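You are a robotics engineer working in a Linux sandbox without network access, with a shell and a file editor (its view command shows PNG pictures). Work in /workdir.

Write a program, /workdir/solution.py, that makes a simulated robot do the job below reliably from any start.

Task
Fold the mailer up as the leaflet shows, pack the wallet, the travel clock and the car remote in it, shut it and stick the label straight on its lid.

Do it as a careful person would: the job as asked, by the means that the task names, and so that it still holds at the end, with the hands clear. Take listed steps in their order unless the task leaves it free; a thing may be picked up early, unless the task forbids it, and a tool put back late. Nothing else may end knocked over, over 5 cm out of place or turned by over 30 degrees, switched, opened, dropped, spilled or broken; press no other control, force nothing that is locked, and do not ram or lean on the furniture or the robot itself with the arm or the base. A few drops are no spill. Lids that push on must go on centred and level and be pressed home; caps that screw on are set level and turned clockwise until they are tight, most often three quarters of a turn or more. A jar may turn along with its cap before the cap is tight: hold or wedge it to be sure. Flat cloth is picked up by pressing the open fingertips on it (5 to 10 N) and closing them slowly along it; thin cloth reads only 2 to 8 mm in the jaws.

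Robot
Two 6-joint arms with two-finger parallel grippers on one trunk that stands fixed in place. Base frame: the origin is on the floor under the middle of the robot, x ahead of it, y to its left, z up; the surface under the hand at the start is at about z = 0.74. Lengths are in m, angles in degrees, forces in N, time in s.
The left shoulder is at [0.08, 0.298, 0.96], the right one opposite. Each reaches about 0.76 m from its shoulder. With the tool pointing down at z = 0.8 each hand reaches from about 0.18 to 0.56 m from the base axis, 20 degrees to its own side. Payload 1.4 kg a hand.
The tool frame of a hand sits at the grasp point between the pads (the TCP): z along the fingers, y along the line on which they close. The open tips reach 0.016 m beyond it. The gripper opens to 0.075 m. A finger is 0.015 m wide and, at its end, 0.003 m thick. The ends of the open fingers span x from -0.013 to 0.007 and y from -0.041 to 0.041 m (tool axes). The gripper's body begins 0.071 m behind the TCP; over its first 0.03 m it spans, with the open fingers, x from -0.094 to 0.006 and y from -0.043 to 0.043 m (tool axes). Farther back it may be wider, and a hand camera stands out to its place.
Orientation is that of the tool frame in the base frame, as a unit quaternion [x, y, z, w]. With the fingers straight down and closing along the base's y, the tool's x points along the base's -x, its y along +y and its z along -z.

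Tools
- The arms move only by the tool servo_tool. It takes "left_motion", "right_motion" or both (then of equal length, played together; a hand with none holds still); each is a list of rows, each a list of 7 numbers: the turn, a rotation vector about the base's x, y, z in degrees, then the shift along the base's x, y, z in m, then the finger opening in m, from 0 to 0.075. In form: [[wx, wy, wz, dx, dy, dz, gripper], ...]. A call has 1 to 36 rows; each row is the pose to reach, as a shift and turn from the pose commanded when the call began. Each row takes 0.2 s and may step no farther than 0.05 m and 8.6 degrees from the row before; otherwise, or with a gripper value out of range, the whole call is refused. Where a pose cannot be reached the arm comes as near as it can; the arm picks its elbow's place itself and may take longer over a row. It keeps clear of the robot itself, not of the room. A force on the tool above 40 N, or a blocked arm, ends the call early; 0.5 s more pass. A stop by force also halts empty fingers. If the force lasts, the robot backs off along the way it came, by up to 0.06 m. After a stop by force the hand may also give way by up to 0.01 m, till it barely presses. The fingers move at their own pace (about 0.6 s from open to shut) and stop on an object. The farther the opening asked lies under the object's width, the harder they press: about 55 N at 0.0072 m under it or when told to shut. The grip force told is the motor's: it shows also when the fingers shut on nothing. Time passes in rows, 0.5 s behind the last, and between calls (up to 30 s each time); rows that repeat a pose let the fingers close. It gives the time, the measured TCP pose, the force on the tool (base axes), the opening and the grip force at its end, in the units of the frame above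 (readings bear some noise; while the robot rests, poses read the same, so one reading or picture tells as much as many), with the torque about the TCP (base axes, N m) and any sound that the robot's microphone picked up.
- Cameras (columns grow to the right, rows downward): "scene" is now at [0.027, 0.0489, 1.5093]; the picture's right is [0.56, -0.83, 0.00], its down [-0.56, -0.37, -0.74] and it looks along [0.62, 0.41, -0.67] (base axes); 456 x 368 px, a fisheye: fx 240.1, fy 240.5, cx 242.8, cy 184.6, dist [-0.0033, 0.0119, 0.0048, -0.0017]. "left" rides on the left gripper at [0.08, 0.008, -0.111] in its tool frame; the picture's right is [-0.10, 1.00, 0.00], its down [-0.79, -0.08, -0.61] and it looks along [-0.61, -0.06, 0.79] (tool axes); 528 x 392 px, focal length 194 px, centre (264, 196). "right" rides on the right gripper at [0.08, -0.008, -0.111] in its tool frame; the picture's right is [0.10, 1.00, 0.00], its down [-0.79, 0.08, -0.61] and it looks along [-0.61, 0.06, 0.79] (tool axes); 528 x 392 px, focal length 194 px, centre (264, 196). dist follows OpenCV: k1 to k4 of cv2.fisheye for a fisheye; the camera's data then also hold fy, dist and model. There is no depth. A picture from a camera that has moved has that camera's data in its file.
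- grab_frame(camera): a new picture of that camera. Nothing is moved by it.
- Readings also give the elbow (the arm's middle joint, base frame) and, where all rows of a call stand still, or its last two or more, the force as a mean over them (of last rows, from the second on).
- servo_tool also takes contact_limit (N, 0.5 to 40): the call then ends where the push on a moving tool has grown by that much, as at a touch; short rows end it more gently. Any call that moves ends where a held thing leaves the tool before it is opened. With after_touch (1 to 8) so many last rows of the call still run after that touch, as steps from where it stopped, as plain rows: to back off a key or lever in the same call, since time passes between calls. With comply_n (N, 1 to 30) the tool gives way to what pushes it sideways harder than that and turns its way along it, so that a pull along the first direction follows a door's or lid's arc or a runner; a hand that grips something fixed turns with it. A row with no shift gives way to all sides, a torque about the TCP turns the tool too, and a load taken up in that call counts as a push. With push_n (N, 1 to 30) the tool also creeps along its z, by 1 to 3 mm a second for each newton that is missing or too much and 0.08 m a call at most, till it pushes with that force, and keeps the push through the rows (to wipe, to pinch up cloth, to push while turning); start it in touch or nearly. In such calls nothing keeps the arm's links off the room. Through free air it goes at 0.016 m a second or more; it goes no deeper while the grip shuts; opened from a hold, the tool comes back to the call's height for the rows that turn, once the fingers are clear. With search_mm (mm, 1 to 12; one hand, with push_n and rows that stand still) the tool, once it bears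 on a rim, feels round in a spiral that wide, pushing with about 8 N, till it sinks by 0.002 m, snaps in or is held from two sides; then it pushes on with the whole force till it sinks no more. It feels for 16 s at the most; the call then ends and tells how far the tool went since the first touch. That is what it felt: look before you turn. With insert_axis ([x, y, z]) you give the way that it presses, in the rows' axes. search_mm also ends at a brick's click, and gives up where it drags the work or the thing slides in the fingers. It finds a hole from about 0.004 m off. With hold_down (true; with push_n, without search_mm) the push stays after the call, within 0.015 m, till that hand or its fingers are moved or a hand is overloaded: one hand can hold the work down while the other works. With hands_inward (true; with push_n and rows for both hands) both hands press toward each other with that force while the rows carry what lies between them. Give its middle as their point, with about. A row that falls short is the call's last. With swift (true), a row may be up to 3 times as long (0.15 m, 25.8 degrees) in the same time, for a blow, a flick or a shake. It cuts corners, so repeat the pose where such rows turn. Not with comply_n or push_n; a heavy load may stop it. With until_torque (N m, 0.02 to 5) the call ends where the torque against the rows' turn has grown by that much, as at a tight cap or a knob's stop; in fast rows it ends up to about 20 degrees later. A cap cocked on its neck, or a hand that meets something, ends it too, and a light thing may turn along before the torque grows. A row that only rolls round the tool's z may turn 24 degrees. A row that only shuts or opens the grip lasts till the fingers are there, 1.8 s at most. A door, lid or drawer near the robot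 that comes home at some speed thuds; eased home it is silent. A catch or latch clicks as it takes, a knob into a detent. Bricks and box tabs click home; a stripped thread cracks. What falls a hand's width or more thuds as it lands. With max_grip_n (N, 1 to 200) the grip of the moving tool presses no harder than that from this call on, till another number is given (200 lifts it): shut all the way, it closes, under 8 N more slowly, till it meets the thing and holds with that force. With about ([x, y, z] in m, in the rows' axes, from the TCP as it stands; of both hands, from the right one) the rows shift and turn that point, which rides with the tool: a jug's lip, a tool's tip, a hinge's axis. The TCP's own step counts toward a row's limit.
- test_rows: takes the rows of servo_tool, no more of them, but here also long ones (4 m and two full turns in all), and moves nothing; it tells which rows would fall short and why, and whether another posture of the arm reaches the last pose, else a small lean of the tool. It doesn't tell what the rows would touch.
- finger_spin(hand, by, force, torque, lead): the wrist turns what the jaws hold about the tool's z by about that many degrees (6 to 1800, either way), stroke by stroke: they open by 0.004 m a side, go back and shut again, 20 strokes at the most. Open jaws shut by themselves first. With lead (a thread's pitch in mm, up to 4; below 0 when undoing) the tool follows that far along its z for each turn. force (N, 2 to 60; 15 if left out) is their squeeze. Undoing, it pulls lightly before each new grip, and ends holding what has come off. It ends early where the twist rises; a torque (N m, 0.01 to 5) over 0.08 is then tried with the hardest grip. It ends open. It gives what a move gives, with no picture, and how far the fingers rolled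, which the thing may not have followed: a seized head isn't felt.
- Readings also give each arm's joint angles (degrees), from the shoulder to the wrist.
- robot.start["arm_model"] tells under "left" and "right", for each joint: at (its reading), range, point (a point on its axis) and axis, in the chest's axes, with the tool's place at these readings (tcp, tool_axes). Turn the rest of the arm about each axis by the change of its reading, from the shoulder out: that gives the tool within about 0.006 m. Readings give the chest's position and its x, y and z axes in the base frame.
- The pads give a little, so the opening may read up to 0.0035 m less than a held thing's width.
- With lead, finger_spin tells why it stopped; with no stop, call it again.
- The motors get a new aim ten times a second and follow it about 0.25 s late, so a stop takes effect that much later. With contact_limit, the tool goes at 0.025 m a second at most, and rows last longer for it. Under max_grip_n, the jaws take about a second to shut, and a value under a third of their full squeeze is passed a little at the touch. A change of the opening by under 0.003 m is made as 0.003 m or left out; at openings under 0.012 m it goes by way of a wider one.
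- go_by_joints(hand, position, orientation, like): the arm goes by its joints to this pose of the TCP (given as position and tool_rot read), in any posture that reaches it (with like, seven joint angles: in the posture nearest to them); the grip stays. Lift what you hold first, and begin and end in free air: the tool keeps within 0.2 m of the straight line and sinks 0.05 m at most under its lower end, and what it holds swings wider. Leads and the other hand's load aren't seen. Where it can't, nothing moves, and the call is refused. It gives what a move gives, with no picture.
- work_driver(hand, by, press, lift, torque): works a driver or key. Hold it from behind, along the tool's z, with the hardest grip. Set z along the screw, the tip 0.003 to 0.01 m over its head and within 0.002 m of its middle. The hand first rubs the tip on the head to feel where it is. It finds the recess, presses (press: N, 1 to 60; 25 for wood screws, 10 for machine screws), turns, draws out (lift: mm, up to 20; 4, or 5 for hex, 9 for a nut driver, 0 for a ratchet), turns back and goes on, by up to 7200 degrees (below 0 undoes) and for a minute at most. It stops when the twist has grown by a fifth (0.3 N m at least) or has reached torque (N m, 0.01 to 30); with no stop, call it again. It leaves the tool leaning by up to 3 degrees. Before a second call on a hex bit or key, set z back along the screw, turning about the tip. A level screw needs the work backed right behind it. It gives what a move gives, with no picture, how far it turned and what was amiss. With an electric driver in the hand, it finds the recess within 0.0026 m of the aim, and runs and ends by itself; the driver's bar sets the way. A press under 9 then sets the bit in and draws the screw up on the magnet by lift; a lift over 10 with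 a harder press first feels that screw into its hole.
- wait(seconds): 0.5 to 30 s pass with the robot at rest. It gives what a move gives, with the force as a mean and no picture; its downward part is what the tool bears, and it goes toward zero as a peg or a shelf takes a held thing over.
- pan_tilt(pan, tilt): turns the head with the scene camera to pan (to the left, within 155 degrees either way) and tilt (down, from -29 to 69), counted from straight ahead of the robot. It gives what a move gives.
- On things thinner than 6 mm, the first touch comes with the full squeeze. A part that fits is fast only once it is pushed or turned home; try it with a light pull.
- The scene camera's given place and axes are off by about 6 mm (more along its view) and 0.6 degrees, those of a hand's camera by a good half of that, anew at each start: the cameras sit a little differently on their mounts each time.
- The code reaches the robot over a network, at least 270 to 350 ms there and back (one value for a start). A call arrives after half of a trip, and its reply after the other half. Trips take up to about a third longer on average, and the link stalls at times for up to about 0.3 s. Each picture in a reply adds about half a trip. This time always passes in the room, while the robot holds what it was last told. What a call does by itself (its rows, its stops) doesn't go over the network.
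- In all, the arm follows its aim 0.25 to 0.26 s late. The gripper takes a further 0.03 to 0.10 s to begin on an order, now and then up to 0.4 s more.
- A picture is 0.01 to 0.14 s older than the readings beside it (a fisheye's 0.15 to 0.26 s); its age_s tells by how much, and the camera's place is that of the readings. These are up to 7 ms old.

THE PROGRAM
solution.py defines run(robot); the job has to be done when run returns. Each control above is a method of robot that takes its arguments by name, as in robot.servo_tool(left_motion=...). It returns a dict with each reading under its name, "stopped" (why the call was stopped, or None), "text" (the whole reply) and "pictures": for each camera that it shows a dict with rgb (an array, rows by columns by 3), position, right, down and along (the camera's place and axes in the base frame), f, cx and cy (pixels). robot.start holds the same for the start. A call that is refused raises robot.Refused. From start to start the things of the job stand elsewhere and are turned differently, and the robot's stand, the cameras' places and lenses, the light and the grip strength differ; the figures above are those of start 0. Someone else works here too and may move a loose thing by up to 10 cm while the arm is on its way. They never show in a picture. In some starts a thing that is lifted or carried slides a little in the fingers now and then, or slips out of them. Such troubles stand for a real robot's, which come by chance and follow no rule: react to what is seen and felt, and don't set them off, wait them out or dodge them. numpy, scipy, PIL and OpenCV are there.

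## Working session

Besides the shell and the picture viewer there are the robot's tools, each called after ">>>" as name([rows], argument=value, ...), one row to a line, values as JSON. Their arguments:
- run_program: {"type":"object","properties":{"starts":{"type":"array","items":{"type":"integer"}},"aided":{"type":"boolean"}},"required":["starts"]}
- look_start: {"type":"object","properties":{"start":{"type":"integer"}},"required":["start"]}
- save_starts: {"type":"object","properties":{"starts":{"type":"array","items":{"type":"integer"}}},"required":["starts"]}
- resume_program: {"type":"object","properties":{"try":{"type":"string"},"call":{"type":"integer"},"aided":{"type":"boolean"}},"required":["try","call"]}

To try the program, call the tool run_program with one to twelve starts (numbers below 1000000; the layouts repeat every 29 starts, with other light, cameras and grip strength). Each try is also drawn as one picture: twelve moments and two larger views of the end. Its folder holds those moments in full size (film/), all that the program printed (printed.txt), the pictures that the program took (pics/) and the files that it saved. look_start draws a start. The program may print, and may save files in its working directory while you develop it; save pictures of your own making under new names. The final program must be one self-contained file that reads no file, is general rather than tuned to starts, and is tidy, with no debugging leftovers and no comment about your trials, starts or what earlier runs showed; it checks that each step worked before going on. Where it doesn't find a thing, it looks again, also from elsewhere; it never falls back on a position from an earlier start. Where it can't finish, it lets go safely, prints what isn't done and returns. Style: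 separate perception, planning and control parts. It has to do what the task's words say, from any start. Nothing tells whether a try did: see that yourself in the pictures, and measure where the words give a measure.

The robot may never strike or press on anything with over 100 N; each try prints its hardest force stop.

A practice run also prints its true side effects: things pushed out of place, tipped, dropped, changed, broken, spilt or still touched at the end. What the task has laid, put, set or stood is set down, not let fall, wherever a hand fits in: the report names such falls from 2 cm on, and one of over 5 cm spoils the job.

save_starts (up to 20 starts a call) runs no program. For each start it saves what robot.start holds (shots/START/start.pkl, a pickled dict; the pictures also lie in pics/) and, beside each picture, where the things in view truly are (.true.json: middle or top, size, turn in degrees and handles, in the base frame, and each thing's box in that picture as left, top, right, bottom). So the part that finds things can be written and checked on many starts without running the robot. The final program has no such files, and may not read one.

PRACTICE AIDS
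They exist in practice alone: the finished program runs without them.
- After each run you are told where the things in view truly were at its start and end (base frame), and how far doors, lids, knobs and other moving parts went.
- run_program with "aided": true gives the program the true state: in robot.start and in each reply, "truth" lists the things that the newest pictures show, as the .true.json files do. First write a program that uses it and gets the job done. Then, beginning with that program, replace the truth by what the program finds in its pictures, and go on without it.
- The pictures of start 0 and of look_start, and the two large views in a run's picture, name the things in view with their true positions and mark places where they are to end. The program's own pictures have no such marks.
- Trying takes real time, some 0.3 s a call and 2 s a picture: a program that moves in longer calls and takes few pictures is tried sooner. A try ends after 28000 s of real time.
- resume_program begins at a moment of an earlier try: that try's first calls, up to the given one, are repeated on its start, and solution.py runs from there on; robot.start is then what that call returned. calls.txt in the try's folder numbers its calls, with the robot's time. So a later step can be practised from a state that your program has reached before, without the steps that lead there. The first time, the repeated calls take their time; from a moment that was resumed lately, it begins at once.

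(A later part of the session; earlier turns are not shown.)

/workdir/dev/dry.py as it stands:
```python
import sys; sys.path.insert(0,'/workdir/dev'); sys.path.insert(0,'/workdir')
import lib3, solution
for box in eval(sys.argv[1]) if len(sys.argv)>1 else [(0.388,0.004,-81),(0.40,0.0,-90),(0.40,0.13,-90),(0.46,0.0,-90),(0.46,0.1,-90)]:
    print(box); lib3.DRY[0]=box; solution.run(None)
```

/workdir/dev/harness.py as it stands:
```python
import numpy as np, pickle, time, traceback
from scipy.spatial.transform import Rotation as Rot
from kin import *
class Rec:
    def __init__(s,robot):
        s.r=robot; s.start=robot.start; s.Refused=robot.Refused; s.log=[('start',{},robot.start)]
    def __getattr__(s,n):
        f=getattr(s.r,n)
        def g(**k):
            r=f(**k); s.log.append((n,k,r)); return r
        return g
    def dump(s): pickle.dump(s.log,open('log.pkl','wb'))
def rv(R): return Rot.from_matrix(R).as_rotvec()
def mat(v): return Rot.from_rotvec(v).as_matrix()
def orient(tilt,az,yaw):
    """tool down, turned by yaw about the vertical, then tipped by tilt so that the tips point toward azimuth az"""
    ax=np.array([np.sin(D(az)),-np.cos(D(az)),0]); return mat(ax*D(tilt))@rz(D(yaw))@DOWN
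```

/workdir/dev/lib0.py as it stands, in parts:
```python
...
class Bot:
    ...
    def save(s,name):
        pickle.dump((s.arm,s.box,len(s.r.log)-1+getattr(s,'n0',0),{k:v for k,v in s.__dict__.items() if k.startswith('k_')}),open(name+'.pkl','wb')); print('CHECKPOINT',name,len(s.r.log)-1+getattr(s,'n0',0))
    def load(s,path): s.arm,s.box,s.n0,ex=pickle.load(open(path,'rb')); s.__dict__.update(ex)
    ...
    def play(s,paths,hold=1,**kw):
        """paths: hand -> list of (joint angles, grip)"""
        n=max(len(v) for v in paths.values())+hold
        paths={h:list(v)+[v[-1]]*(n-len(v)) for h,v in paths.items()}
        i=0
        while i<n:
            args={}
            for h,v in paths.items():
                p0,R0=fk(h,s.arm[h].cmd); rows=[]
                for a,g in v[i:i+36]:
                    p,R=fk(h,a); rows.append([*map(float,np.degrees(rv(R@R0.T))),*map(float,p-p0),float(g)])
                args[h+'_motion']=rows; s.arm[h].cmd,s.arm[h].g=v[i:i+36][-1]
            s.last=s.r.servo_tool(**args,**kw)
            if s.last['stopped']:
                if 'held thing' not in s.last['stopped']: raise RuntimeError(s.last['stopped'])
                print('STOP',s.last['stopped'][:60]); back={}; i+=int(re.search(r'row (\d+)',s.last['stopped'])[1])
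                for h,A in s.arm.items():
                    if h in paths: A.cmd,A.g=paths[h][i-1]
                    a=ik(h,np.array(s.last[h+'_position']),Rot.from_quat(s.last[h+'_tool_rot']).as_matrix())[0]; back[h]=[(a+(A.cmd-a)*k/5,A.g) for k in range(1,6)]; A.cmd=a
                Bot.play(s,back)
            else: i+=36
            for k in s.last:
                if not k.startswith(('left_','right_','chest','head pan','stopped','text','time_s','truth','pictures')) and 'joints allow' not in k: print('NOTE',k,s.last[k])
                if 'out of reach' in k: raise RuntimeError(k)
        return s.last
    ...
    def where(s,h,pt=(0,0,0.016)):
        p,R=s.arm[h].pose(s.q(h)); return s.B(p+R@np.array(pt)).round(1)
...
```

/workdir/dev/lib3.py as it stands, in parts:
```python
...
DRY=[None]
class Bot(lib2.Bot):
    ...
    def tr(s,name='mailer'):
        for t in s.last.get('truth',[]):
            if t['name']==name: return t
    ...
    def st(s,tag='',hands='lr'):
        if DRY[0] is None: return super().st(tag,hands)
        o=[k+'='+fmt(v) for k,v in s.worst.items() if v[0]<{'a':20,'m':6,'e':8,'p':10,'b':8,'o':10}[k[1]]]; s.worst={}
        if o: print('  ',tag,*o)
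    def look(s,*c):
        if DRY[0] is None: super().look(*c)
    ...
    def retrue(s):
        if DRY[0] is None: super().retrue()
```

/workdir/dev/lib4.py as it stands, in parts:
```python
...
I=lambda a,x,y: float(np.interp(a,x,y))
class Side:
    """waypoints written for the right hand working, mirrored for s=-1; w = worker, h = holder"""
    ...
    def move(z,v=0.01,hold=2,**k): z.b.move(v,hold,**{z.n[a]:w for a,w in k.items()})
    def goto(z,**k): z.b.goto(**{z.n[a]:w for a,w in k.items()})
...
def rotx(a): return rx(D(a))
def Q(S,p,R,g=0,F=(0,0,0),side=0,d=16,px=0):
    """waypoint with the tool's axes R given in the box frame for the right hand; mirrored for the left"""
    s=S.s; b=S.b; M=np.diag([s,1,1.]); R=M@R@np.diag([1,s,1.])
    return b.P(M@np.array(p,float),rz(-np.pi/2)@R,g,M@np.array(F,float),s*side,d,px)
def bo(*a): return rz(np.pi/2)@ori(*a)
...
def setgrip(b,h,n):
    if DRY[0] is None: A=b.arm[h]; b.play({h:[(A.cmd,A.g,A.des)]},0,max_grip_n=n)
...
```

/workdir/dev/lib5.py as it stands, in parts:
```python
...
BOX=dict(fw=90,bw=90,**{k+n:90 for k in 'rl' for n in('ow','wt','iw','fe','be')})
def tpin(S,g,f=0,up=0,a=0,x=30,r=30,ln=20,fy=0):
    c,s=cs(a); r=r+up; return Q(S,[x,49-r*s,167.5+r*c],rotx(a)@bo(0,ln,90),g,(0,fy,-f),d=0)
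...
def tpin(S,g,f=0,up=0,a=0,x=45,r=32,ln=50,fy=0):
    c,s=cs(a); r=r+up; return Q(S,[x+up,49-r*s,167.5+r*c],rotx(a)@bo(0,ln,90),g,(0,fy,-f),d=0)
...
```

>>> resume_program(try="074_start11", call=234, aided=true)

```text
start 11: the program ran to its end; ended at 724 s after 36 calls; force stops 1, the hardest at 40 N; side effects: post box flap is still touched; picture: runs/079_start11/film.png
truly, at the start (base frame, m): mailer middle [0.388, 0.004, 0.741], turned -81.0 degrees; wallet middle [0.401, 0.49, 0.748], turned 153.0 degrees; mailer inside top [0.392, 0.005, 0.743], turned -81.0 degrees; travel clock middle [0.325, 0.33, 0.748], turned 50.0 degrees; car remote middle [0.535, -0.195, 0.748], turned 34.0 degrees; label middle [0.376, -0.354, 0.815], turned -106.0 degrees; mailer left inner wall middle [0.355, 0.213, 0.741], turned to -0.0 degrees (shut 90.0, open 0.0); mailer left wall top middle [0.361, 0.175, 0.741], turned to -0.0 degrees (shut 90.0, open 0.0); mailer left outer wall middle [0.367, 0.137, 0.741], turned to -0.0 degrees (shut 90.0, open 0.0); label feeder middle [0.422, -0.367, 0.777], turned -106.0 degrees; mailer left back ear middle [0.451, 0.133, 0.741], turned to 0.0 degrees (shut 90.0, open 0.0); mailer left front ear middle [0.288, 0.107, 0.741], turned to -0.0 degrees (shut 90.0, open 0.0); mailer left lid wing middle [0.534, 0.142, 0.741], turned to 0.0 degrees (shut 90.0, open 0.0); mailer back wall middle [0.471, 0.018, 0.741], turned to -0.0 degrees (shut 90.0, open 0.0); mailer front wall middle [0.305, -0.009, 0.741], turned to 0.0 degrees (shut 90.0, open 0.0); mailer lid middle [0.553, 0.031, 0.741], turned to -0.0 degrees (shut 90.0, open 0.0)
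truly, at the end (base frame, m): mailer middle [0.409, 0.03, 0.742], turned -90.0 degrees; wallet middle [0.401, 0.49, 0.748], turned 153.0 degrees; mailer inside top [0.413, 0.03, 0.744], turned -90.0 degrees; travel clock middle [0.325, 0.33, 0.748], turned 50.0 degrees; car remote middle [0.535, -0.195, 0.748], turned 34.0 degrees; label middle [0.376, -0.354, 0.815], turned -106.0 degrees; mailer tuck flap middle [0.46, 0.03, 0.939], turned to 0.9 degrees (shut 90.0, open 0.0); mailer right lid wing middle [0.433, -0.058, 0.859], turned to 86.0 degrees (shut 90.0, open 0.0); mailer lid middle [0.459, 0.03, 0.86], turned to 0.1 degrees (shut 90.0, open 0.0); mailer left lid wing middle [0.434, 0.121, 0.859], turned to 82.7 degrees (shut 90.0, open 0.0); mailer right wall top middle [0.409, -0.065, 0.813], turned to 91.3 degrees (shut 90.0, open 0.0); mailer left wall top middle [0.41, 0.126, 0.813], turned to 93.3 degrees (shut 90.0, open 0.0); mailer right inner wall middle [0.409, -0.061, 0.778], turned to 88.1 degrees (shut 90.0, open 0.0); mailer back wall middle [0.458, 0.03, 0.777], turned to 90.0 degrees (shut 90.0, open 0.0); mailer right outer wall middle [0.409, -0.068, 0.778], turned to 89.6 degrees (shut 90.0, open 0.0); mailer left outer wall middle [0.409, 0.129, 0.778], turned to 89.6 degrees (shut 90.0, open 0.0)
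truly, parts that move: mailer left inner wall turns from 90 (shut) to 0 (open) degrees: -0 at the start, -0 to 126.9 on the way, 86.1 at the end; mailer left wall top turns from 90 (shut) to 0 (open) degrees: -0 at the start, -0 to 93.4 on the way, 93.3 at the end; mailer left outer wall turns from 90 (shut) to 0 (open) degrees: -0 at the start, -0 to 90.4 on the way, 89.6 at the end; mailer left back ear turns from 90 (shut) to 0 (open) degrees: 0 at the start, 0 to 0 on the way, 0 at the end; mailer left front ear turns from 90 (shut) to 0 (open) degrees: -0 at the start, -0 to 90.1 on the way, 89.4 at the end; mailer left lid wing turns from 90 (shut) to 0 (open) degrees: 0 at the start, -0.4 to 156.5 on the way, 82.7 at the end; mailer back wall turns from 90 (shut) to 0 (open) degrees: -0 at the start, -0 to 90 on the way, 90 at the end; mailer front wall turns from 90 (shut) to 0 (open) degrees: 0 at the start, 0 to 90.1 on the way, 90 at the end
T box 240
NOTE stops so far 1, the hardest at 40 N
NOTE stops so far 1, the hardest at 40 N
NOTE stops so far 1, the hardest at 40 N
NOTE stops so far 1, the hardest at 40 N
NOTE stops so far 1, the hardest at 40 N
NOTE stops so far 1, the hardest at 40 N
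tuck l [-47  45 188] [-1 -1  8] bw=90 fw=90 lfe=89 liw=86 low=90 lwt=93 riw=88 row=90 rwt=91 [-1 -3  2] 0 0
NOTE stops so far 1, the hardest at 40 N
NOTE stops so far 1, the hardest at 40 N
at wing bw=90 fw=90 lfe=89 liw=86 low=90 lwt=93 riw=88 row=90 rwt=91 [ 0 -3  2] 0 0
NOTE stops so far 1, the hardest at 40 N
w40 l [-47  45 188] [-1 -1  8] r [124  12 124] [ 1  4 -1] bw=90 fw=90 lfe=89 liw=86 low=90 lwt=93 riw=88 rlw=46 row=90 rwt=91 [-1 -4  2] 0 0
NOTE stops so far 1, the hardest at 40 N
w100 l [-47  45 187] [-1 -1  8] r [ 79  -3 128] [ 2 -2  1] bw=90 fw=90 lfe=89 liw=86 low=90 lwt=93 riw=88 rlw=100 row=90 rwt=91 [-1 -4  2] 0 0
NOTE stops so far 1, the hardest at 40 N
w160 l [-47  46 188] [ 0 -1  7] r [ 48  30 127] [ 2 -2  2] bw=90 fw=90 lfe=89 liw=86 low=90 lwt=93 riw=88 rlw=163 row=90 rwt=91 [-1 -4  2] 0 0
NOTE stops so far 1, the hardest at 40 N
rest bw=90 fw=90 lfe=89 liw=86 low=90 lwt=93 riw=88 rlw=86 row=90 rwt=91 [-1 -4  2] 0 0
CHECKPOINT wingR 254
NOTE stops so far 1, the hardest at 40 N
NOTE stops so far 1, the hardest at 40 N
NOTE stops so far 1, the hardest at 40 N
NOTE stops so far 1, the hardest at 40 N
NOTE stops so far 1, the hardest at 40 N
NOTE stops so far 1, the hardest at 40 N
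NOTE stops so far 1, the hardest at 40 N
NOTE stops so far 1, the hardest at 40 N
NOTE stops so far 1, the hardest at 40 N
tuck r [ 48  47 189] [ 0  1 10] bw=90 fw=90 lwt=93 riw=88 rlw=86 row=90 rwt=91 [ 0 -2  2] 0 0
NOTE stops so far 1, the hardest at 40 N
NOTE stops so far 1, the hardest at 40 N
at wing fw=91 lfe=89 liw=86 low=90 lwt=93 riw=88 rlw=86 rwt=91 [ 0 -2  2] 0 0
NOTE stops so far 1, the hardest at 40 N
w40 l [-124   10  121] [-1  3  0] r [ 48  46 189] [0 1 9] bw=90 fw=90 lfe=89 liw=86 llw=50 low=90 lwt=93 rlw=86 rwt=91 [ 1 -3  1] 0 0
NOTE stops so far 1, the hardest at 40 N
w100 l [-76  -8 125] [-2 -1  0] r [ 48  47 189] [0 2 9] fw=90 lfe=89 liw=86 llw=101 low=90 lwt=93 rlw=86 rwt=91 [ 1 -3  2] 0 0
NOTE stops so far 1, the hardest at 40 N
w160 l [-47  27 126] [-1 -1  2] r [ 48  48 189] [0 2 8] bw=90 fw=90 lfe=89 liw=86 llw=156 low=90 lwt=93 rlw=86 [ 1 -3  2] 0 1
NOTE stops so far 1, the hardest at 40 N
rest bw=90 llw=83 low=90 lwt=93 riw=88 rlw=86 row=90 rwt=91 [ 1 -2  2] 0 1
CHECKPOINT wings 270
```

```bash
cd /workdir; sed -i "s/'text','time_s','truth','pictures'))/'text','time_s','truth','pictures','stops so'))/" dev/lib0.py; cat >> dev/lib5.py <<'E'
def lidpts(phi,beta,rt,rl):
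    A=np.array([49,72.5])+95*np.array(cs(phi+90))
    return A+rt*np.array(cs(phi+beta+90))+1.5*np.array(cs(phi+beta)),A-rl*np.array(cs(phi+90))+1.5*np.array(cs(phi))
def vtip(S,P,fwd,g,F=(0,0),side=1,ln=25,x=0): return Q(S,[x,*P],rotx(fwd)@bo(0,ln,90),g,(0,*F),side=side,d=0,px=5)
def vpush(S,phi,beta,f=1,off=0):
    P,_=lidpts(phi,beta,I(beta,[35,100],[48,37]),0); n=f*I(beta,[35,80],[1,7]); P=P+[I(beta,[60,100],[3,0]),off]
    return vtip(S,P,I(beta,[60,115],[0,-8]),75,(n*I(beta,[35,70,115],[-0.4,0.15,0.25]),-n),ln=35)
def vhold(S,phi,beta=125,rt=35,f=4,dg=0):
    P,B=lidpts(phi,beta,rt,rt-3); d=B-P; return vtip(S,P,np.degrees(np.arctan2(d[1],d[0])),np.hypot(*d)+dg,(0,-f),ln=I(phi,[20,50],[35,25]))
def lidpush(S,phi,fwd=0,g=60,f=5,rl=32): return vtip(S,lidpts(phi,0,0,rl)[1],fwd,g,(0,-f),side=-1)
E
cat > solution.py <<'E'
import sys; sys.path.insert(0,'/workdir/dev')
from lib5 import *
def run(robot):
    b=Bot(robot); b.load('/workdir/runs/079_start11/wings.pkl'); R,L=Side(b,1),Side(b,-1); S=R
    def go(tag,*way,v=0.008,hold=2):
        S.move(v,w=list(way),hold=hold)
        if DRY[0]: b.st(tag)
        else:
            A=b.ang(); t=b.tr(); print(tag,[round(A.get(k,-1)) for k in('l','tf','rlw','llw')],b.where('right',b.arm['right'].pt).round(),np.round(b.last['right_contact_force']),b.last['right_width'],(b.B(np.array(t['centre'])).round(),t['tilt']) if t else '',b.last.get('heard',''))
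    try:
        b.goto(l=L.P([230,-40,200],10,40,30,head=-20))
        go('t30',*[tpin(S,0,9,a=a,fy=1) for a in range(0,31,5)])
        go('t70',*[tpin(S,0,9,a=a,fy=1) for a in range(35,76,5)])
        go('back',*[tpin(S,0,0,a=a) for a in range(70,39,-5)],hold=0); go('open',tpin(S,30,a=40),hold=3); go('out',tpin(S,30,a=40,up=55),v=0.02); b.retrue(); b.save('tuck')
        b.exp=dict(BOX,rlw=86,llw=86,tf=35); b.skip=('tf',)
        go('over',tpin(S,75,a=20,up=55),vpush(S,0,35,0,off=30),v=0.02); b.exp=None
        go('b70',*[vpush(S,0,a) for a in range(35,71,5)])
        go('b115',*[vpush(S,I(a,[70,115],[0,12]),a) for a in range(75,116,5)])
        setgrip(b,'right',15)
        go('V',vhold(S,20,120,dg=15),vhold(S,20),hold=5); b.look('l'); b.save('V')
        go('p40',*[vhold(S,p) for p in range(25,41,5)])
        go('p65',*[vhold(S,p) for p in range(45,66,5)]); b.look('l'); b.save('in')
        go('let',lidpush(S,65,15,40),lidpush(S,65,0,60),hold=3)
        go('p90',*[lidpush(S,p) for p in range(70,91,5)])
        go('f12',lidpush(S,90,f=12)); go('f20',lidpush(S,90,f=20))
        go('up',lidpush(S,90,f=0),vtip(S,(-14,130),0,60,side=-1)); b.look('l'); b.save('shut')
    finally: b.r.dump()
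E
python3 dev/dry.py "[(0.41,0.035,-89),(0.38,0.1,-90)]" 2>&1 | grep -v 'b=0:f+/tf$'
```

```text
(0.41, 0.035, -89)
Traceback (most recent call last):
  File "/workdir/dev/dry.py", line 4, in <module>
    print(box); lib3.DRY[0]=box; solution.run(None)
                                 ~~~~~~~~~~~~^^^^^^
  File "/workdir/solution.py", line 16, in run
    go('over',tpin(S,75,a=20,up=55),vpush(S,0,35,0,off=30),v=0.02); b.exp=None
    ~~^^^^^^^^^^^^^^^^^^^^^^^^^^^^^^^^^^^^^^^^^^^^^^^^^^^^^^^^^^^^
  File "/workdir/solution.py", line 6, in go
    S.move(v,w=list(way),hold=hold)
    ~~~~~~^^^^^^^^^^^^^^^^^^^^^^^^^
  File "/workdir/dev/lib4.py", line 9, in move
    def move(z,v=0.01,hold=2,**k): z.b.move(v,hold,**{z.n[a]:w for a,w in k.items()})
                                   ~~~~~~~~^^^^^^^^^^^^^^^^^^^^^^^^^^^^^^^^^^^^^^^^^^
  File "/workdir/dev/lib2.py", line 25, in move
    s.play({{'l':'left','r':'right'}[h]:s.lpath({'l':'left','r':'right'}[h],w,v) for h,w in k.items()},hold)
                                        ~~~~~~~^^^^^^^^^^^^^^^^^^^^^^^^^^^^^^^^^
  File "/workdir/dev/lib5.py", line 17, in lpath
    if m<0: raise RuntimeError('UNREACHABLE %s %s %s'%(h,p,np.degrees(a).round()))
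            ^^^^^^^^^^^^^^^^^^^^^^^^^^^^^^^^^^^^^^^^^^^^^^^^^^^^^^^^^^^^^^^^^^^^^^
RuntimeError: UNREACHABLE right [0.473 0.031 0.994] [ 34.  59.  13.  85. -28. -55.]
```

```bash
cd /workdir; ls; ls dev; cat solution.py; wc -l dev/*.py
```

```text
dev
pics
runs
shots
solution.py
start0
v
__pycache__
clear.py
d1.py
d2.py
dry.py
flatfit.py
geo.py
harness.py
kin.py
lib0.py
lib1.py
lib2.py
lib3.py
lib4.py
lib5.py
opt.py
out.sh
p4.pkl
p4b.pkl
r.sh
res.sh
s066.py
s_left.py
show.py
t1.py
t10.py
t11.py
t12.py
t13.py
t14.py
t15.py
t16.py
t17.py
t18.py
t2.py
t3.py
t4.py
t5.py
t6.py
t7.py
t8.py
t9.py
util.py
view.py
import sys; sys.path.insert(0,'/workdir/dev')
from lib5 import *
def run(robot):
    b=Bot(robot); b.load('/workdir/runs/079_start11/wings.pkl'); R,L=Side(b,1),Side(b,-1); S=R
    def go(tag,*way,v=0.008,hold=2):
        S.move(v,w=list(way),hold=hold)
        if DRY[0]: b.st(tag)
        else:
            A=b.ang(); t=b.tr(); print(tag,[round(A.get(k,-1)) for k in('l','tf','rlw','llw')],b.where('right',b.arm['right'].pt).round(),np.round(b.last['right_contact_force']),b.last['right_width'],(b.B(np.array(t['centre'])).round(),t['tilt']) if t else '',b.last.get('heard',''))
    try:
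        b.goto(l=L.P([230,-40,200],10,40,30,head=-20))
        go('t30',*[tpin(S,0,9,a=a,fy=1) for a in range(0,31,5)])
        go('t70',*[tpin(S,0,9,a=a,fy=1) for a in range(35,76,5)])
        go('back',*[tpin(S,0,0,a=a) for a in range(70,39,-5)],hold=0); go('open',tpin(S,30,a=40),hold=3); go('out',tpin(S,30,a=40,up=55),v=0.02); b.retrue(); b.save('tuck')
        b.exp=dict(BOX,rlw=86,llw=86,tf=35); b.skip=('tf',)
        go('over',tpin(S,75,a=20,up=55),vpush(S,0,35,0,off=30),v=0.02); b.exp=None
        go('b70',*[vpush(S,0,a) for a in range(35,71,5)])
        go('b115',*[vpush(S,I(a,[70,115],[0,12]),a) for a in range(75,116,5)])
        setgrip(b,'right',15)
        go('V',vhold(S,20,120,dg=15),vhold(S,20),hold=5); b.look('l'); b.save('V')
        go('p40',*[vhold(S,p) for p in range(25,41,5)])
        go('p65',*[vhold(S,p) for p in range(45,66,5)]); b.look('l'); b.save('in')
        go('let',lidpush(S,65,15,40),lidpush(S,65,0,60),hold=3)
        go('p90',*[lidpush(S,p) for p in range(70,91,5)])
        go('f12',lidpush(S,90,f=12)); go('f20',lidpush(S,90,f=20))
        go('up',lidpush(S,90,f=0),vtip(S,(-14,130),0,60,side=-1)); b.look('l'); b.save('shut')
    finally: b.r.dump()
   38 dev/clear.py
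    9 dev/d1.py
   14 dev/d2.py
    4 dev/dry.py
   38 dev/flatfit.py
   90 dev/geo.py
   17 dev/harness.py
   31 dev/kin.py
  129 dev/lib0.py
   31 dev/lib1.py
   36 dev/lib2.py
   50 dev/lib3.py
  192 dev/lib4.py
   67 dev/lib5.py
   40 dev/opt.py
    8 dev/s066.py
   22 dev/s_left.py
   12 dev/show.py
   27 dev/t1.py
   24 dev/t10.py
   16 dev/t11.py
   14 dev/t12.py
    7 dev/t13.py
   13 dev/t14.py
   12 dev/t15.py
   15 dev/t16.py
   16 dev/t17.py
   23 dev/t18.py
   37 dev/t2.py
   34 dev/t3.py
   13 dev/t4.py
   22 dev/t5.py
   17 dev/t6.py
   15 dev/t7.py
   12 dev/t8.py
    9 dev/t9.py
   34 dev/util.py
   21 dev/view.py
 1209 total
```

```bash
cd /workdir; cat dev/lib0.py dev/lib1.py
```

```text
"""experiment library"""
import numpy as np, cv2, pickle, time, re
from scipy.optimize import least_squares
from scipy.spatial.transform import Rotation as Rot
from kin import *
from harness import Rec, orient, mat, rv
import flatfit as ff
from util import camR, project, ray, onplane
np.set_printoptions(suppress=True,linewidth=200,precision=3)
CAM={h:(mat(D(v)),np.array([0.08,0.008*SIDE[h],-0.111])) for h,v in (('left',[-28.47,-31.35,91.76]),('right',[-30.6,-27.71,81.09]))}
K=np.array([194.55,263.5,195.5,0]); SAG=D([0,0.05,0.05,0.48,1.1,1.1]); TZ=0.74
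def grav(h,a):
    p,R,P,A=chain(h,a)
    C=np.array([(P[1]+P[2])/2,(P[2]+P[3])/2,(P[3]+P[4])/2,P[4],P[4]+R@[0.005,0,0.08]]); m=np.array([1.47,0.98,0.47,0.4,0.7])*9.81
    out=np.zeros(6)
    for j in range(1,6):
        d=m[j-1:]@(C[j-1:]-P[j]); out[j]=-d[1]*A[j,0]+d[0]*A[j,1]
    return out
class Arm:
    def __init__(s,h): s.h=h; s.x=np.zeros(18); s.b0=np.array([0.06,0.3*SIDE[h],0.96]); s.cmd=None; s.g=0.075; s.goal=None
    def pose(s,a,x=None,tau=None):
        x=s.x if x is None else x
        p,T=fk(s.h,a+D(x[:6])+SAG*(grav(s.h,a) if tau is None else tau)); B=mat(D(x[12:15]))
        return B@(p-s.b0)+s.b0+x[15:18]/1000,B@T
    def cam(s,a,x=None,tau=None):
        x=s.x if x is None else x
        p,T=s.pose(a,x,tau); return T@mat(D(x[6:9]))@CAM[s.h][0],p+T@(CAM[s.h][1]+x[9:12]/1000)
    def solve(s,p,R,F=None):
        if F is not None:
            a,m=s.solve(p,R); t,T,P,A=chain(s.h,a); t=t+T@[0,0,0.016]
            return a+(np.cross(t-P,F)*A).sum(1)/STIFF,m
        B=mat(D(s.x[12:15])); a,m=ik(s.h,B.T@(np.asarray(p)-s.b0-s.x[15:18]/1000)+s.b0,B.T@R)
        a=a-D(s.x[:6]); return a-SAG*grav(s.h,a),m
STIFF=np.array([80,80,80,16,11.5,11.])
PRIOR=np.r_[0.7,1,1,1.5,1.5,3,[.25]*3,[3.5]*3,[.5]*3,[5]*3]
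class Bot:
    def __init__(s,robot):
        s.r=Rec(robot); s.last=robot.start; s.arm={h:Arm(h) for h in SIDE}; s.box=np.zeros(3)
    def save(s,name):
        pickle.dump((s.arm,s.box,len(s.r.log)-1+getattr(s,'n0',0),{k:v for k,v in s.__dict__.items() if k.startswith('k_')}),open(name+'.pkl','wb')); print('CHECKPOINT',name,len(s.r.log)-1+getattr(s,'n0',0))
    def load(s,path): s.arm,s.box,s.n0,ex=pickle.load(open(path,'rb')); s.__dict__.update(ex)
    def q(s,h):
        a=ik(h,np.array(s.last[h+'_position']),Rot.from_quat(s.last[h+'_tool_rot']).as_matrix())[0]
        return 0.5*(a+joints(h,s.last[h+'_joint angles']))
    def anchor(s,h,p,R):
        s.last=s.r.go_by_joints(hand=h,position=list(map(float,p)),orientation=Rot.from_matrix(R).as_quat().tolist()); s.arm[h].cmd=ik(h,np.array(p),R)[0]; s.arm[h].goal=(np.array(p,float),R)
    def play(s,paths,hold=1,**kw):
        """paths: hand -> list of (joint angles, grip)"""
        n=max(len(v) for v in paths.values())+hold
        paths={h:list(v)+[v[-1]]*(n-len(v)) for h,v in paths.items()}
        i=0
        while i<n:
            args={}
            for h,v in paths.items():
                p0,R0=fk(h,s.arm[h].cmd); rows=[]
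                for a,g in v[i:i+36]:
                    p,R=fk(h,a); rows.append([*map(float,np.degrees(rv(R@R0.T))),*map(float,p-p0),float(g)])
                args[h+'_motion']=rows; s.arm[h].cmd,s.arm[h].g=v[i:i+36][-1]
            s.last=s.r.servo_tool(**args,**kw)
            if s.last['stopped']:
                if 'held thing' not in s.last['stopped']: raise RuntimeError(s.last['stopped'])
                print('STOP',s.last['stopped'][:60]); back={}; i+=int(re.search(r'row (\d+)',s.last['stopped'])[1])
                for h,A in s.arm.items():
                    if h in paths: A.cmd,A.g=paths[h][i-1]
                    a=ik(h,np.array(s.last[h+'_position']),Rot.from_quat(s.last[h+'_tool_rot']).as_matrix())[0]; back[h]=[(a+(A.cmd-a)*k/5,A.g) for k in range(1,6)]; A.cmd=a
                Bot.play(s,back)
            else: i+=36
            for k in s.last:
                if not k.startswith(('left_','right_','chest','head pan','stopped','text','time_s','truth','pictures','stops so')) and 'joints allow' not in k: print('NOTE',k,s.last[k])
                if 'out of reach' in k: raise RuntimeError(k)
        return s.last
    def jpath(s,h,p,R,g=None,v=0.04):
        A=s.arm[h]; a0=A.cmd; a1,m=A.solve(p,R); g=A.g if g is None else g
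        if m<0: print('UNREACHABLE',h,p,np.degrees(a1))
        for n in range(1,100):
            Q=[a0+(a1-a0)*i/n for i in range(n+1)]; P=[fk(h,a) for a in Q]
            if all(np.linalg.norm(P[i][0]-P[i+1][0])<v and np.linalg.norm(rv(P[i][1]@P[i+1][1].T))<D(8) for i in range(n)): break
        A.goal=(np.array(p,float),R); return [(a,g) for a in Q[1:]]
    def lpath(s,h,way,v=0.01,w=6,g=None):
        A=s.arm[h]; out=[]; g=A.g if g is None else g
        for wp in way:
            p,R=wp[:2]; g=wp[2] if len(wp)>2 and wp[2] is not None else g; F0=getattr(A,'F',np.zeros(3)); F=np.array(wp[3],float) if len(wp)>3 else np.zeros(3); A.F=F
            p0,R0=A.goal; p=np.array(p,float); d=rv(R@R0.T); n=max(1,int(np.ceil(max(np.linalg.norm(p-p0)/v,np.linalg.norm(d)/D(w),np.linalg.norm(F-F0)/2.5))))
            for i in range(1,n+1):
                a,m=A.solve(p0+(p-p0)*i/n,mat(d*i/n)@R0,F0+(F-F0)*i/n); out.append((a,g))
                if m<0: print('UNREACHABLE',h,p,np.degrees(a))
            A.goal=(p,R)
        return out
    def go(s,h,p,R,g=None): return s.play({h:s.jpath(h,p,R,g)},2)
    def line(s,h,way,v=0.01,g=None,hold=2,**kw): return s.play({h:s.lpath(h,way,v,g=g)},hold,**kw)
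    def pic(s,c):
        p=s.r.grab_frame(camera=c)['pictures'][c]
        if c in SIDE: p['q']=s.q(c); p['pose']=s.arm[c].cam(p['q'])
        p['tools']={h:s.arm[h].pose(s.q(h))+(s.last[h+'_width'],) for h in SIDE}; p['box']=s.box.copy()
        return p
    def calibrate(s,box):
        s.box=np.array(box,float); P,N=ff.samples(); obs=[]; rng=np.random.default_rng(0)
        M=rz(box[2]); c=np.array([box[0],box[1],TZ]); mid=c+M@[0,0.05,0]
        for h in SIDE:
            sd=SIDE[h]; s.go(h,[0.33,0.15*sd,0.97],DOWN)
            for tilt,az,yaw,z in [(0,0,0,.95),(35,-90,-30,.9),(35,0,0,.97),(20,-45,-120,.92),(30,60,-90,.9),(10,180,-45,.88),(40,-120,-70,.95),(25,-45,45,.95)]:
                R=orient(tilt,az*sd,yaw*sd); v=R@[-0.2,0,0.98]; p=mid+v*(z-TZ)/v[2]-R@[0.05,0,0]; p[2]=z
                if s.arm[h].solve(p,R)[1]<0.05: print('skip',h,tilt,az,yaw); continue
                s.go(h,p,R); pc=s.pic(h); Rc,o=pc['pose']
                Rc,o,good,q,n,r=ff.fitpose(pc['rgb'],M.T@Rc,M.T@(o-c),K,P,N)
                if good.sum()>120 and r.std()<0.5: obs.append((h,pc['q'],Rc,o,grav(h,pc['q'])))
                else: print('bad fit',good.sum(),r.std())
            s.go(h,[0.33,0.15*sd,0.97],DOWN); s.go(h,[0.25,0.45*sd,1.0],orient(0,0,30*sd))
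        def res(x):
            M=rz(box[2]+x[38]/1000); c=np.array([box[0]+x[36]/1000,box[1]+x[37]/1000,TZ]); out=[]
            for h,a,Rc,o,tau in obs:
                R2,o2=s.arm[h].cam(a,x[:18] if h=='left' else x[18:36],tau)
                out+=list((o2-M@o-c)*1000/0.45)+list(np.degrees(rv(R2@(M@Rc).T))/0.07)
            return np.r_[out,x[:18]/PRIOR,x[18:36]/PRIOR,x[36:]/np.array(s.boxprior)]
        x=least_squares(res,np.zeros(39)).x; print('cal',len(obs),res(x)[:-39].std(),x[36:]); print(x[:18]); print(x[18:36])
        s.arm['left'].x=x[:18]; s.arm['right'].x=x[18:36]; s.box=s.box+x[36:]/1000
        for h in SIDE: s.arm[h].goal=s.arm[h].pose(s.arm[h].cmd)
    boxprior=[0.5,0.5,3]
    def W(s,p): return rz(s.box[2])@(np.array(p,float)/1000)+[s.box[0],s.box[1],TZ]
    def B(s,p): return rz(s.box[2]).T@(p-np.array([s.box[0],s.box[1],TZ]))*1000
    def tip(s,h,pb,tilt,az,yaw,pt=(0,0,0.016)):
        """tool pose with tool point pt at the box-frame point pb (mm); az, yaw in the frame in which the box stands at -90"""
        R=rz(s.box[2]+np.pi/2)@orient(tilt,az,yaw); return s.W(pb)-R@np.array(pt),R
    def where(s,h,pt=(0,0,0.016)):
        p,R=s.arm[h].pose(s.q(h)); return s.B(p+R@np.array(pt)).round(1)
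    def rep(s,h,tag=''):
        A=s.arm[h]; print(tag,h[0],'cmd',s.B(A.goal[0]+A.goal[1]@[0,0,0.016]).round(1),'is',s.where(h),'dq',np.degrees(s.q(h)-A.cmd).round(2),'F',(rz(s.box[2]).T@s.last.get(h+'_mean force',s.last[h+'_contact_force'])).round(1),'w',s.last[h+'_width'])
    def truth(s):
        print('  truth',' '.join(''.join(w[0] for w in t['name'].split()[1:])+'=%.0f'%t['now'] for t in s.last.get('truth',[]) if abs(t.get('now',0))>0.6),[(t['centre'],t['yaw'],t['tilt']) for t in s.last.get('truth',[]) if t['name']=='mailer'])
"""experiment library, with friction feed-forward"""
from lib0 import *
import lib0
LAG=D([0.15,0.28,0.24,0.17,0.22,0.2])
class Bot(lib0.Bot):
    verbose=False
    def play(s,paths,hold=1,**kw):
        out={}
        for h,v in paths.items():
            A=s.arm[h]; des=getattr(A,'des',A.cmd); sg=getattr(A,'sg',np.zeros(6)); o=[]
            for it in v:
                a,g=it[:2]; a0=it[2] if len(it)>2 else a
                sg=np.clip(sg+(a0-des)/D(0.08),-1,1); des=a0; o.append((a+sg*LAG,g))
            A.des,A.sg=des,sg; out[h]=o
        return super().play(out,hold,**kw)
    def lpath(s,h,way,v=0.01,w=6,g=None):
        A=s.arm[h]; out=[]; g=A.g if g is None else g
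        for wp in way:
            p,R=wp[:2]; g=wp[2] if len(wp)>2 and wp[2] is not None else g; F0=getattr(A,'F',np.zeros(3)); F=np.array(wp[3],float) if len(wp)>3 else np.zeros(3); A.F=F
            p0,R0=A.goal; p=np.array(p,float); d=rv(R@R0.T); n=max(1,int(np.ceil(max(np.linalg.norm(p-p0)/v,np.linalg.norm(d)/D(w),np.linalg.norm(F-F0)/2.5)-1e-6)))
            for i in range(1,n+1):
                pi,Ri=p0+(p-p0)*i/n,mat(d*i/n)@R0
                a,m=A.solve(pi,Ri,F0+(F-F0)*i/n); out.append((a,g,A.solve(pi,Ri)[0]))
                if m<0: raise RuntimeError('UNREACHABLE %s %s %s'%(h,p,np.degrees(a).round()))
            A.goal=(p,R)
        return out
    def Fb(s,f): return rz(s.box[2])@np.array(f,float)
    def rep(s,h,tag=''):
        A=s.arm[h]; print(tag,h[0],'cmd',s.B(A.goal[0]+A.goal[1]@[0,0,0.016]).round(1),'is',s.where(h),'F',(rz(s.box[2]).T@s.last.get(h+'_mean force',s.last[h+'_contact_force'])).round(1),'w',s.last[h+'_width'],s.last.get('sound',''))
    def ang(s):
        return {''.join(w[0] for w in t['name'].split()[1:]):t['now'] for t in s.last.get('truth',[]) if 'now' in t}
```

```bash
cd /workdir; cat dev/lib2.py dev/lib3.py
```

```text
"""experiment library: box-frame waypoints"""
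from lib1 import *
import lib1, lib0
def solve(s,p,R,F=None,pt=(0,0,0.016)):
    B=mat(D(s.x[12:15])); a,m=ik(s.h,B.T@(np.asarray(p)-s.b0-s.x[15:18]/1000)+s.b0,B.T@R)
    a=a-D(s.x[:6]); a=a-SAG*grav(s.h,a)
    if F is not None:
        t,T,P,A=chain(s.h,a); tau=(np.cross(t+T@np.array(getattr(s,'pt',pt))-P,F)*A).sum(1); a=a+tau*(1/STIFF+SAG)
    return a,m
lib0.Arm.solve=solve
def cs(a): return np.cos(D(a)),np.sin(D(a))
class Bot(lib1.Bot):
    def T(s,p,tilt,az,yaw,g=0,F=(0,0,0),side=0,px=0,s_=0):
        """waypoint: fingertip (side 0: between the fingers, +-1: that finger's inner corner) at box point p"""
        pt=(px/1000,side*g/2000,0.016-s_/1000); return s.tip(None,p,tilt,az,yaw,pt)+(g/1000,s.Fb(F),pt)
    def lpath(s,h,way,v=0.01,w=6,g=None):
        A=s.arm[h]; out=[]
        for wp in way:
            if len(wp)>4: A.pt=wp[4]
            out+=super().lpath(h,[wp],v,w,g)
        return out
    def goto(s,**k):
        s.play({{'l':'left','r':'right'}[h]:s.jpath({'l':'left','r':'right'}[h],*w[:3]) for h,w in k.items()},1)
    def move(s,v=0.01,hold=2,**k):
        s.play({{'l':'left','r':'right'}[h]:s.lpath({'l':'left','r':'right'}[h],w,v) for h,w in k.items()},hold)
    def st(s,tag='',hands='lr'):
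        o=[]
        for h in SIDE:
            if h[0] in hands: o+=[h[0],s.where(h,getattr(s.arm[h],'pt',(0,0,0.016))).round().astype(int),(rz(s.box[2]).T@s.last.get(h+'_mean force',s.last[h+'_contact_force'])).round().astype(int)]
        m=[(s.B(np.array(t['centre'])).round().astype(int),round(t['yaw']-np.degrees(s.box[2])),t['tilt']) for t in s.last.get('truth',[]) if t['name']=='mailer']
        print(tag,*o,' '.join('%s=%.0f'%kv for kv in sorted(s.ang().items()) if abs(kv[1])>0.6),*(m[0] if m else ()),*[str(v) for k,v in s.last.items() if 'sound' in k or 'heard' in k])
    def look(s,*c):
        for k in c or ('scene',): s.pic({'l':'left','r':'right'}.get(k,k))
    def retrue(s):
        for t in s.last.get('truth',[]):
            if t['name']=='mailer': s.box=np.array([*t['centre'][:2],D(t['yaw'])])
from lib2 import *
import lib2, lib0, geo
from geo import ori, frames, on, fmt
DRY=[None]
class Bot(lib2.Bot):
    exp=None; skip=()
    def __init__(s,robot):
        if robot is not None: return super().__init__(robot)
        s.r=type('R',(),{'dump':lambda s:0,'log':[]})(); s.worst={}
    def load(s,path):
        super().load(path)
        if DRY[0] is not None:
            old=s.box.copy(); s.box=np.array([*DRY[0][:2],D(DRY[0][2])]); M=rz(s.box[2]-old[2]); sh=lambda p: M@(p-[*old[:2],0])+[*s.box[:2],0]
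            for h,A in s.arm.items():
                if A.goal[0][2]<0.97 and abs(A.goal[0][1])<0.3: A.goal=(sh(A.goal[0]),M@A.goal[1]); A.des=A.cmd=A.solve(*A.goal)[0]
    def P(s,p,R,g=0,F=(0,0,0),side=0,d=0,px=0):
        pt=np.array((px/1000,side*g/2000,0.016-d/1000)); R=rz(s.box[2]+np.pi/2)@R
        return s.W(p)-R@pt,R,g/1000,s.Fb(F),pt
    def tr(s,name='mailer'):
        for t in s.last.get('truth',[]):
            if t['name']==name: return t
    def play(s,paths,hold=1,**kw):
        if DRY[0] is None: return super().play(paths,hold,**kw)
        S=geo.Scene([*s.box[:2],np.degrees(s.box[2])]); n=max(map(len,paths.values()))
        def put(k,v): s.worst[k]=min(s.worst.get(k,(1e9,)),v)
        for i in sorted({*range(0,n,3),n-1}):
            A={}
            for h,v in paths.items(): it=v[min(i,len(v)-1)]; s.arm[h].cmd,s.arm[h].g=it[:2]; s.arm[h].des=it[2] if len(it)>2 else it[0]
            for h in SIDE:
                a=s.arm[h].cmd; A[h]=dict(h=h,a=a,parts=geo.armparts(h,a,s.arm[h].g))
                if h not in paths: continue
                lim=np.minimum(a-LO,HI-a); put(h[0]+'m',(np.degrees(lim.min()),'J%d'%(lim.argmin()+1))); put(h[0]+'p',geo.plat(A[h]))
                d=np.linalg.norm(fk(h,a)[0]-fk(h,s.arm[h].des)[0])*1000; put(h[0]+'o',(140-d,'offset'))
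                if a[2]<D(30): put(h[0]+'e',(np.degrees(a[2])-14,'far'))
            put('aa',geo.pair(A['left']['parts'],A['right']['parts']))
            if s.exp is not None:
                F=s.exp(i/max(1,n-1)) if callable(s.exp) else s.exp; F=F if 'base' in F else frames(F)
                for h in SIDE:
                    p,R=s.arm[h].pose(getattr(s.arm[h],'des',s.arm[h].cmd)); a=ik(h,p,R)[0]
                    put(h[0]+'b',S.vsbox(dict(h=h,a=a,parts=geo.armparts(h,a,s.arm[h].g),tip=p+R@[0,0,0.016]),F,s.skip,28))
    def st(s,tag='',hands='lr'):
        if DRY[0] is None: return super().st(tag,hands)
        o=[k+'='+fmt(v) for k,v in s.worst.items() if v[0]<{'a':20,'m':6,'e':8,'p':10,'b':8,'o':10}[k[1]]]; s.worst={}
        if o: print('  ',tag,*o)
    def look(s,*c):
        if DRY[0] is None: super().look(*c)
    def save(s,n):
        if DRY[0] is None: super().save(n)
    def retrue(s):
        if DRY[0] is None: super().retrue()
```

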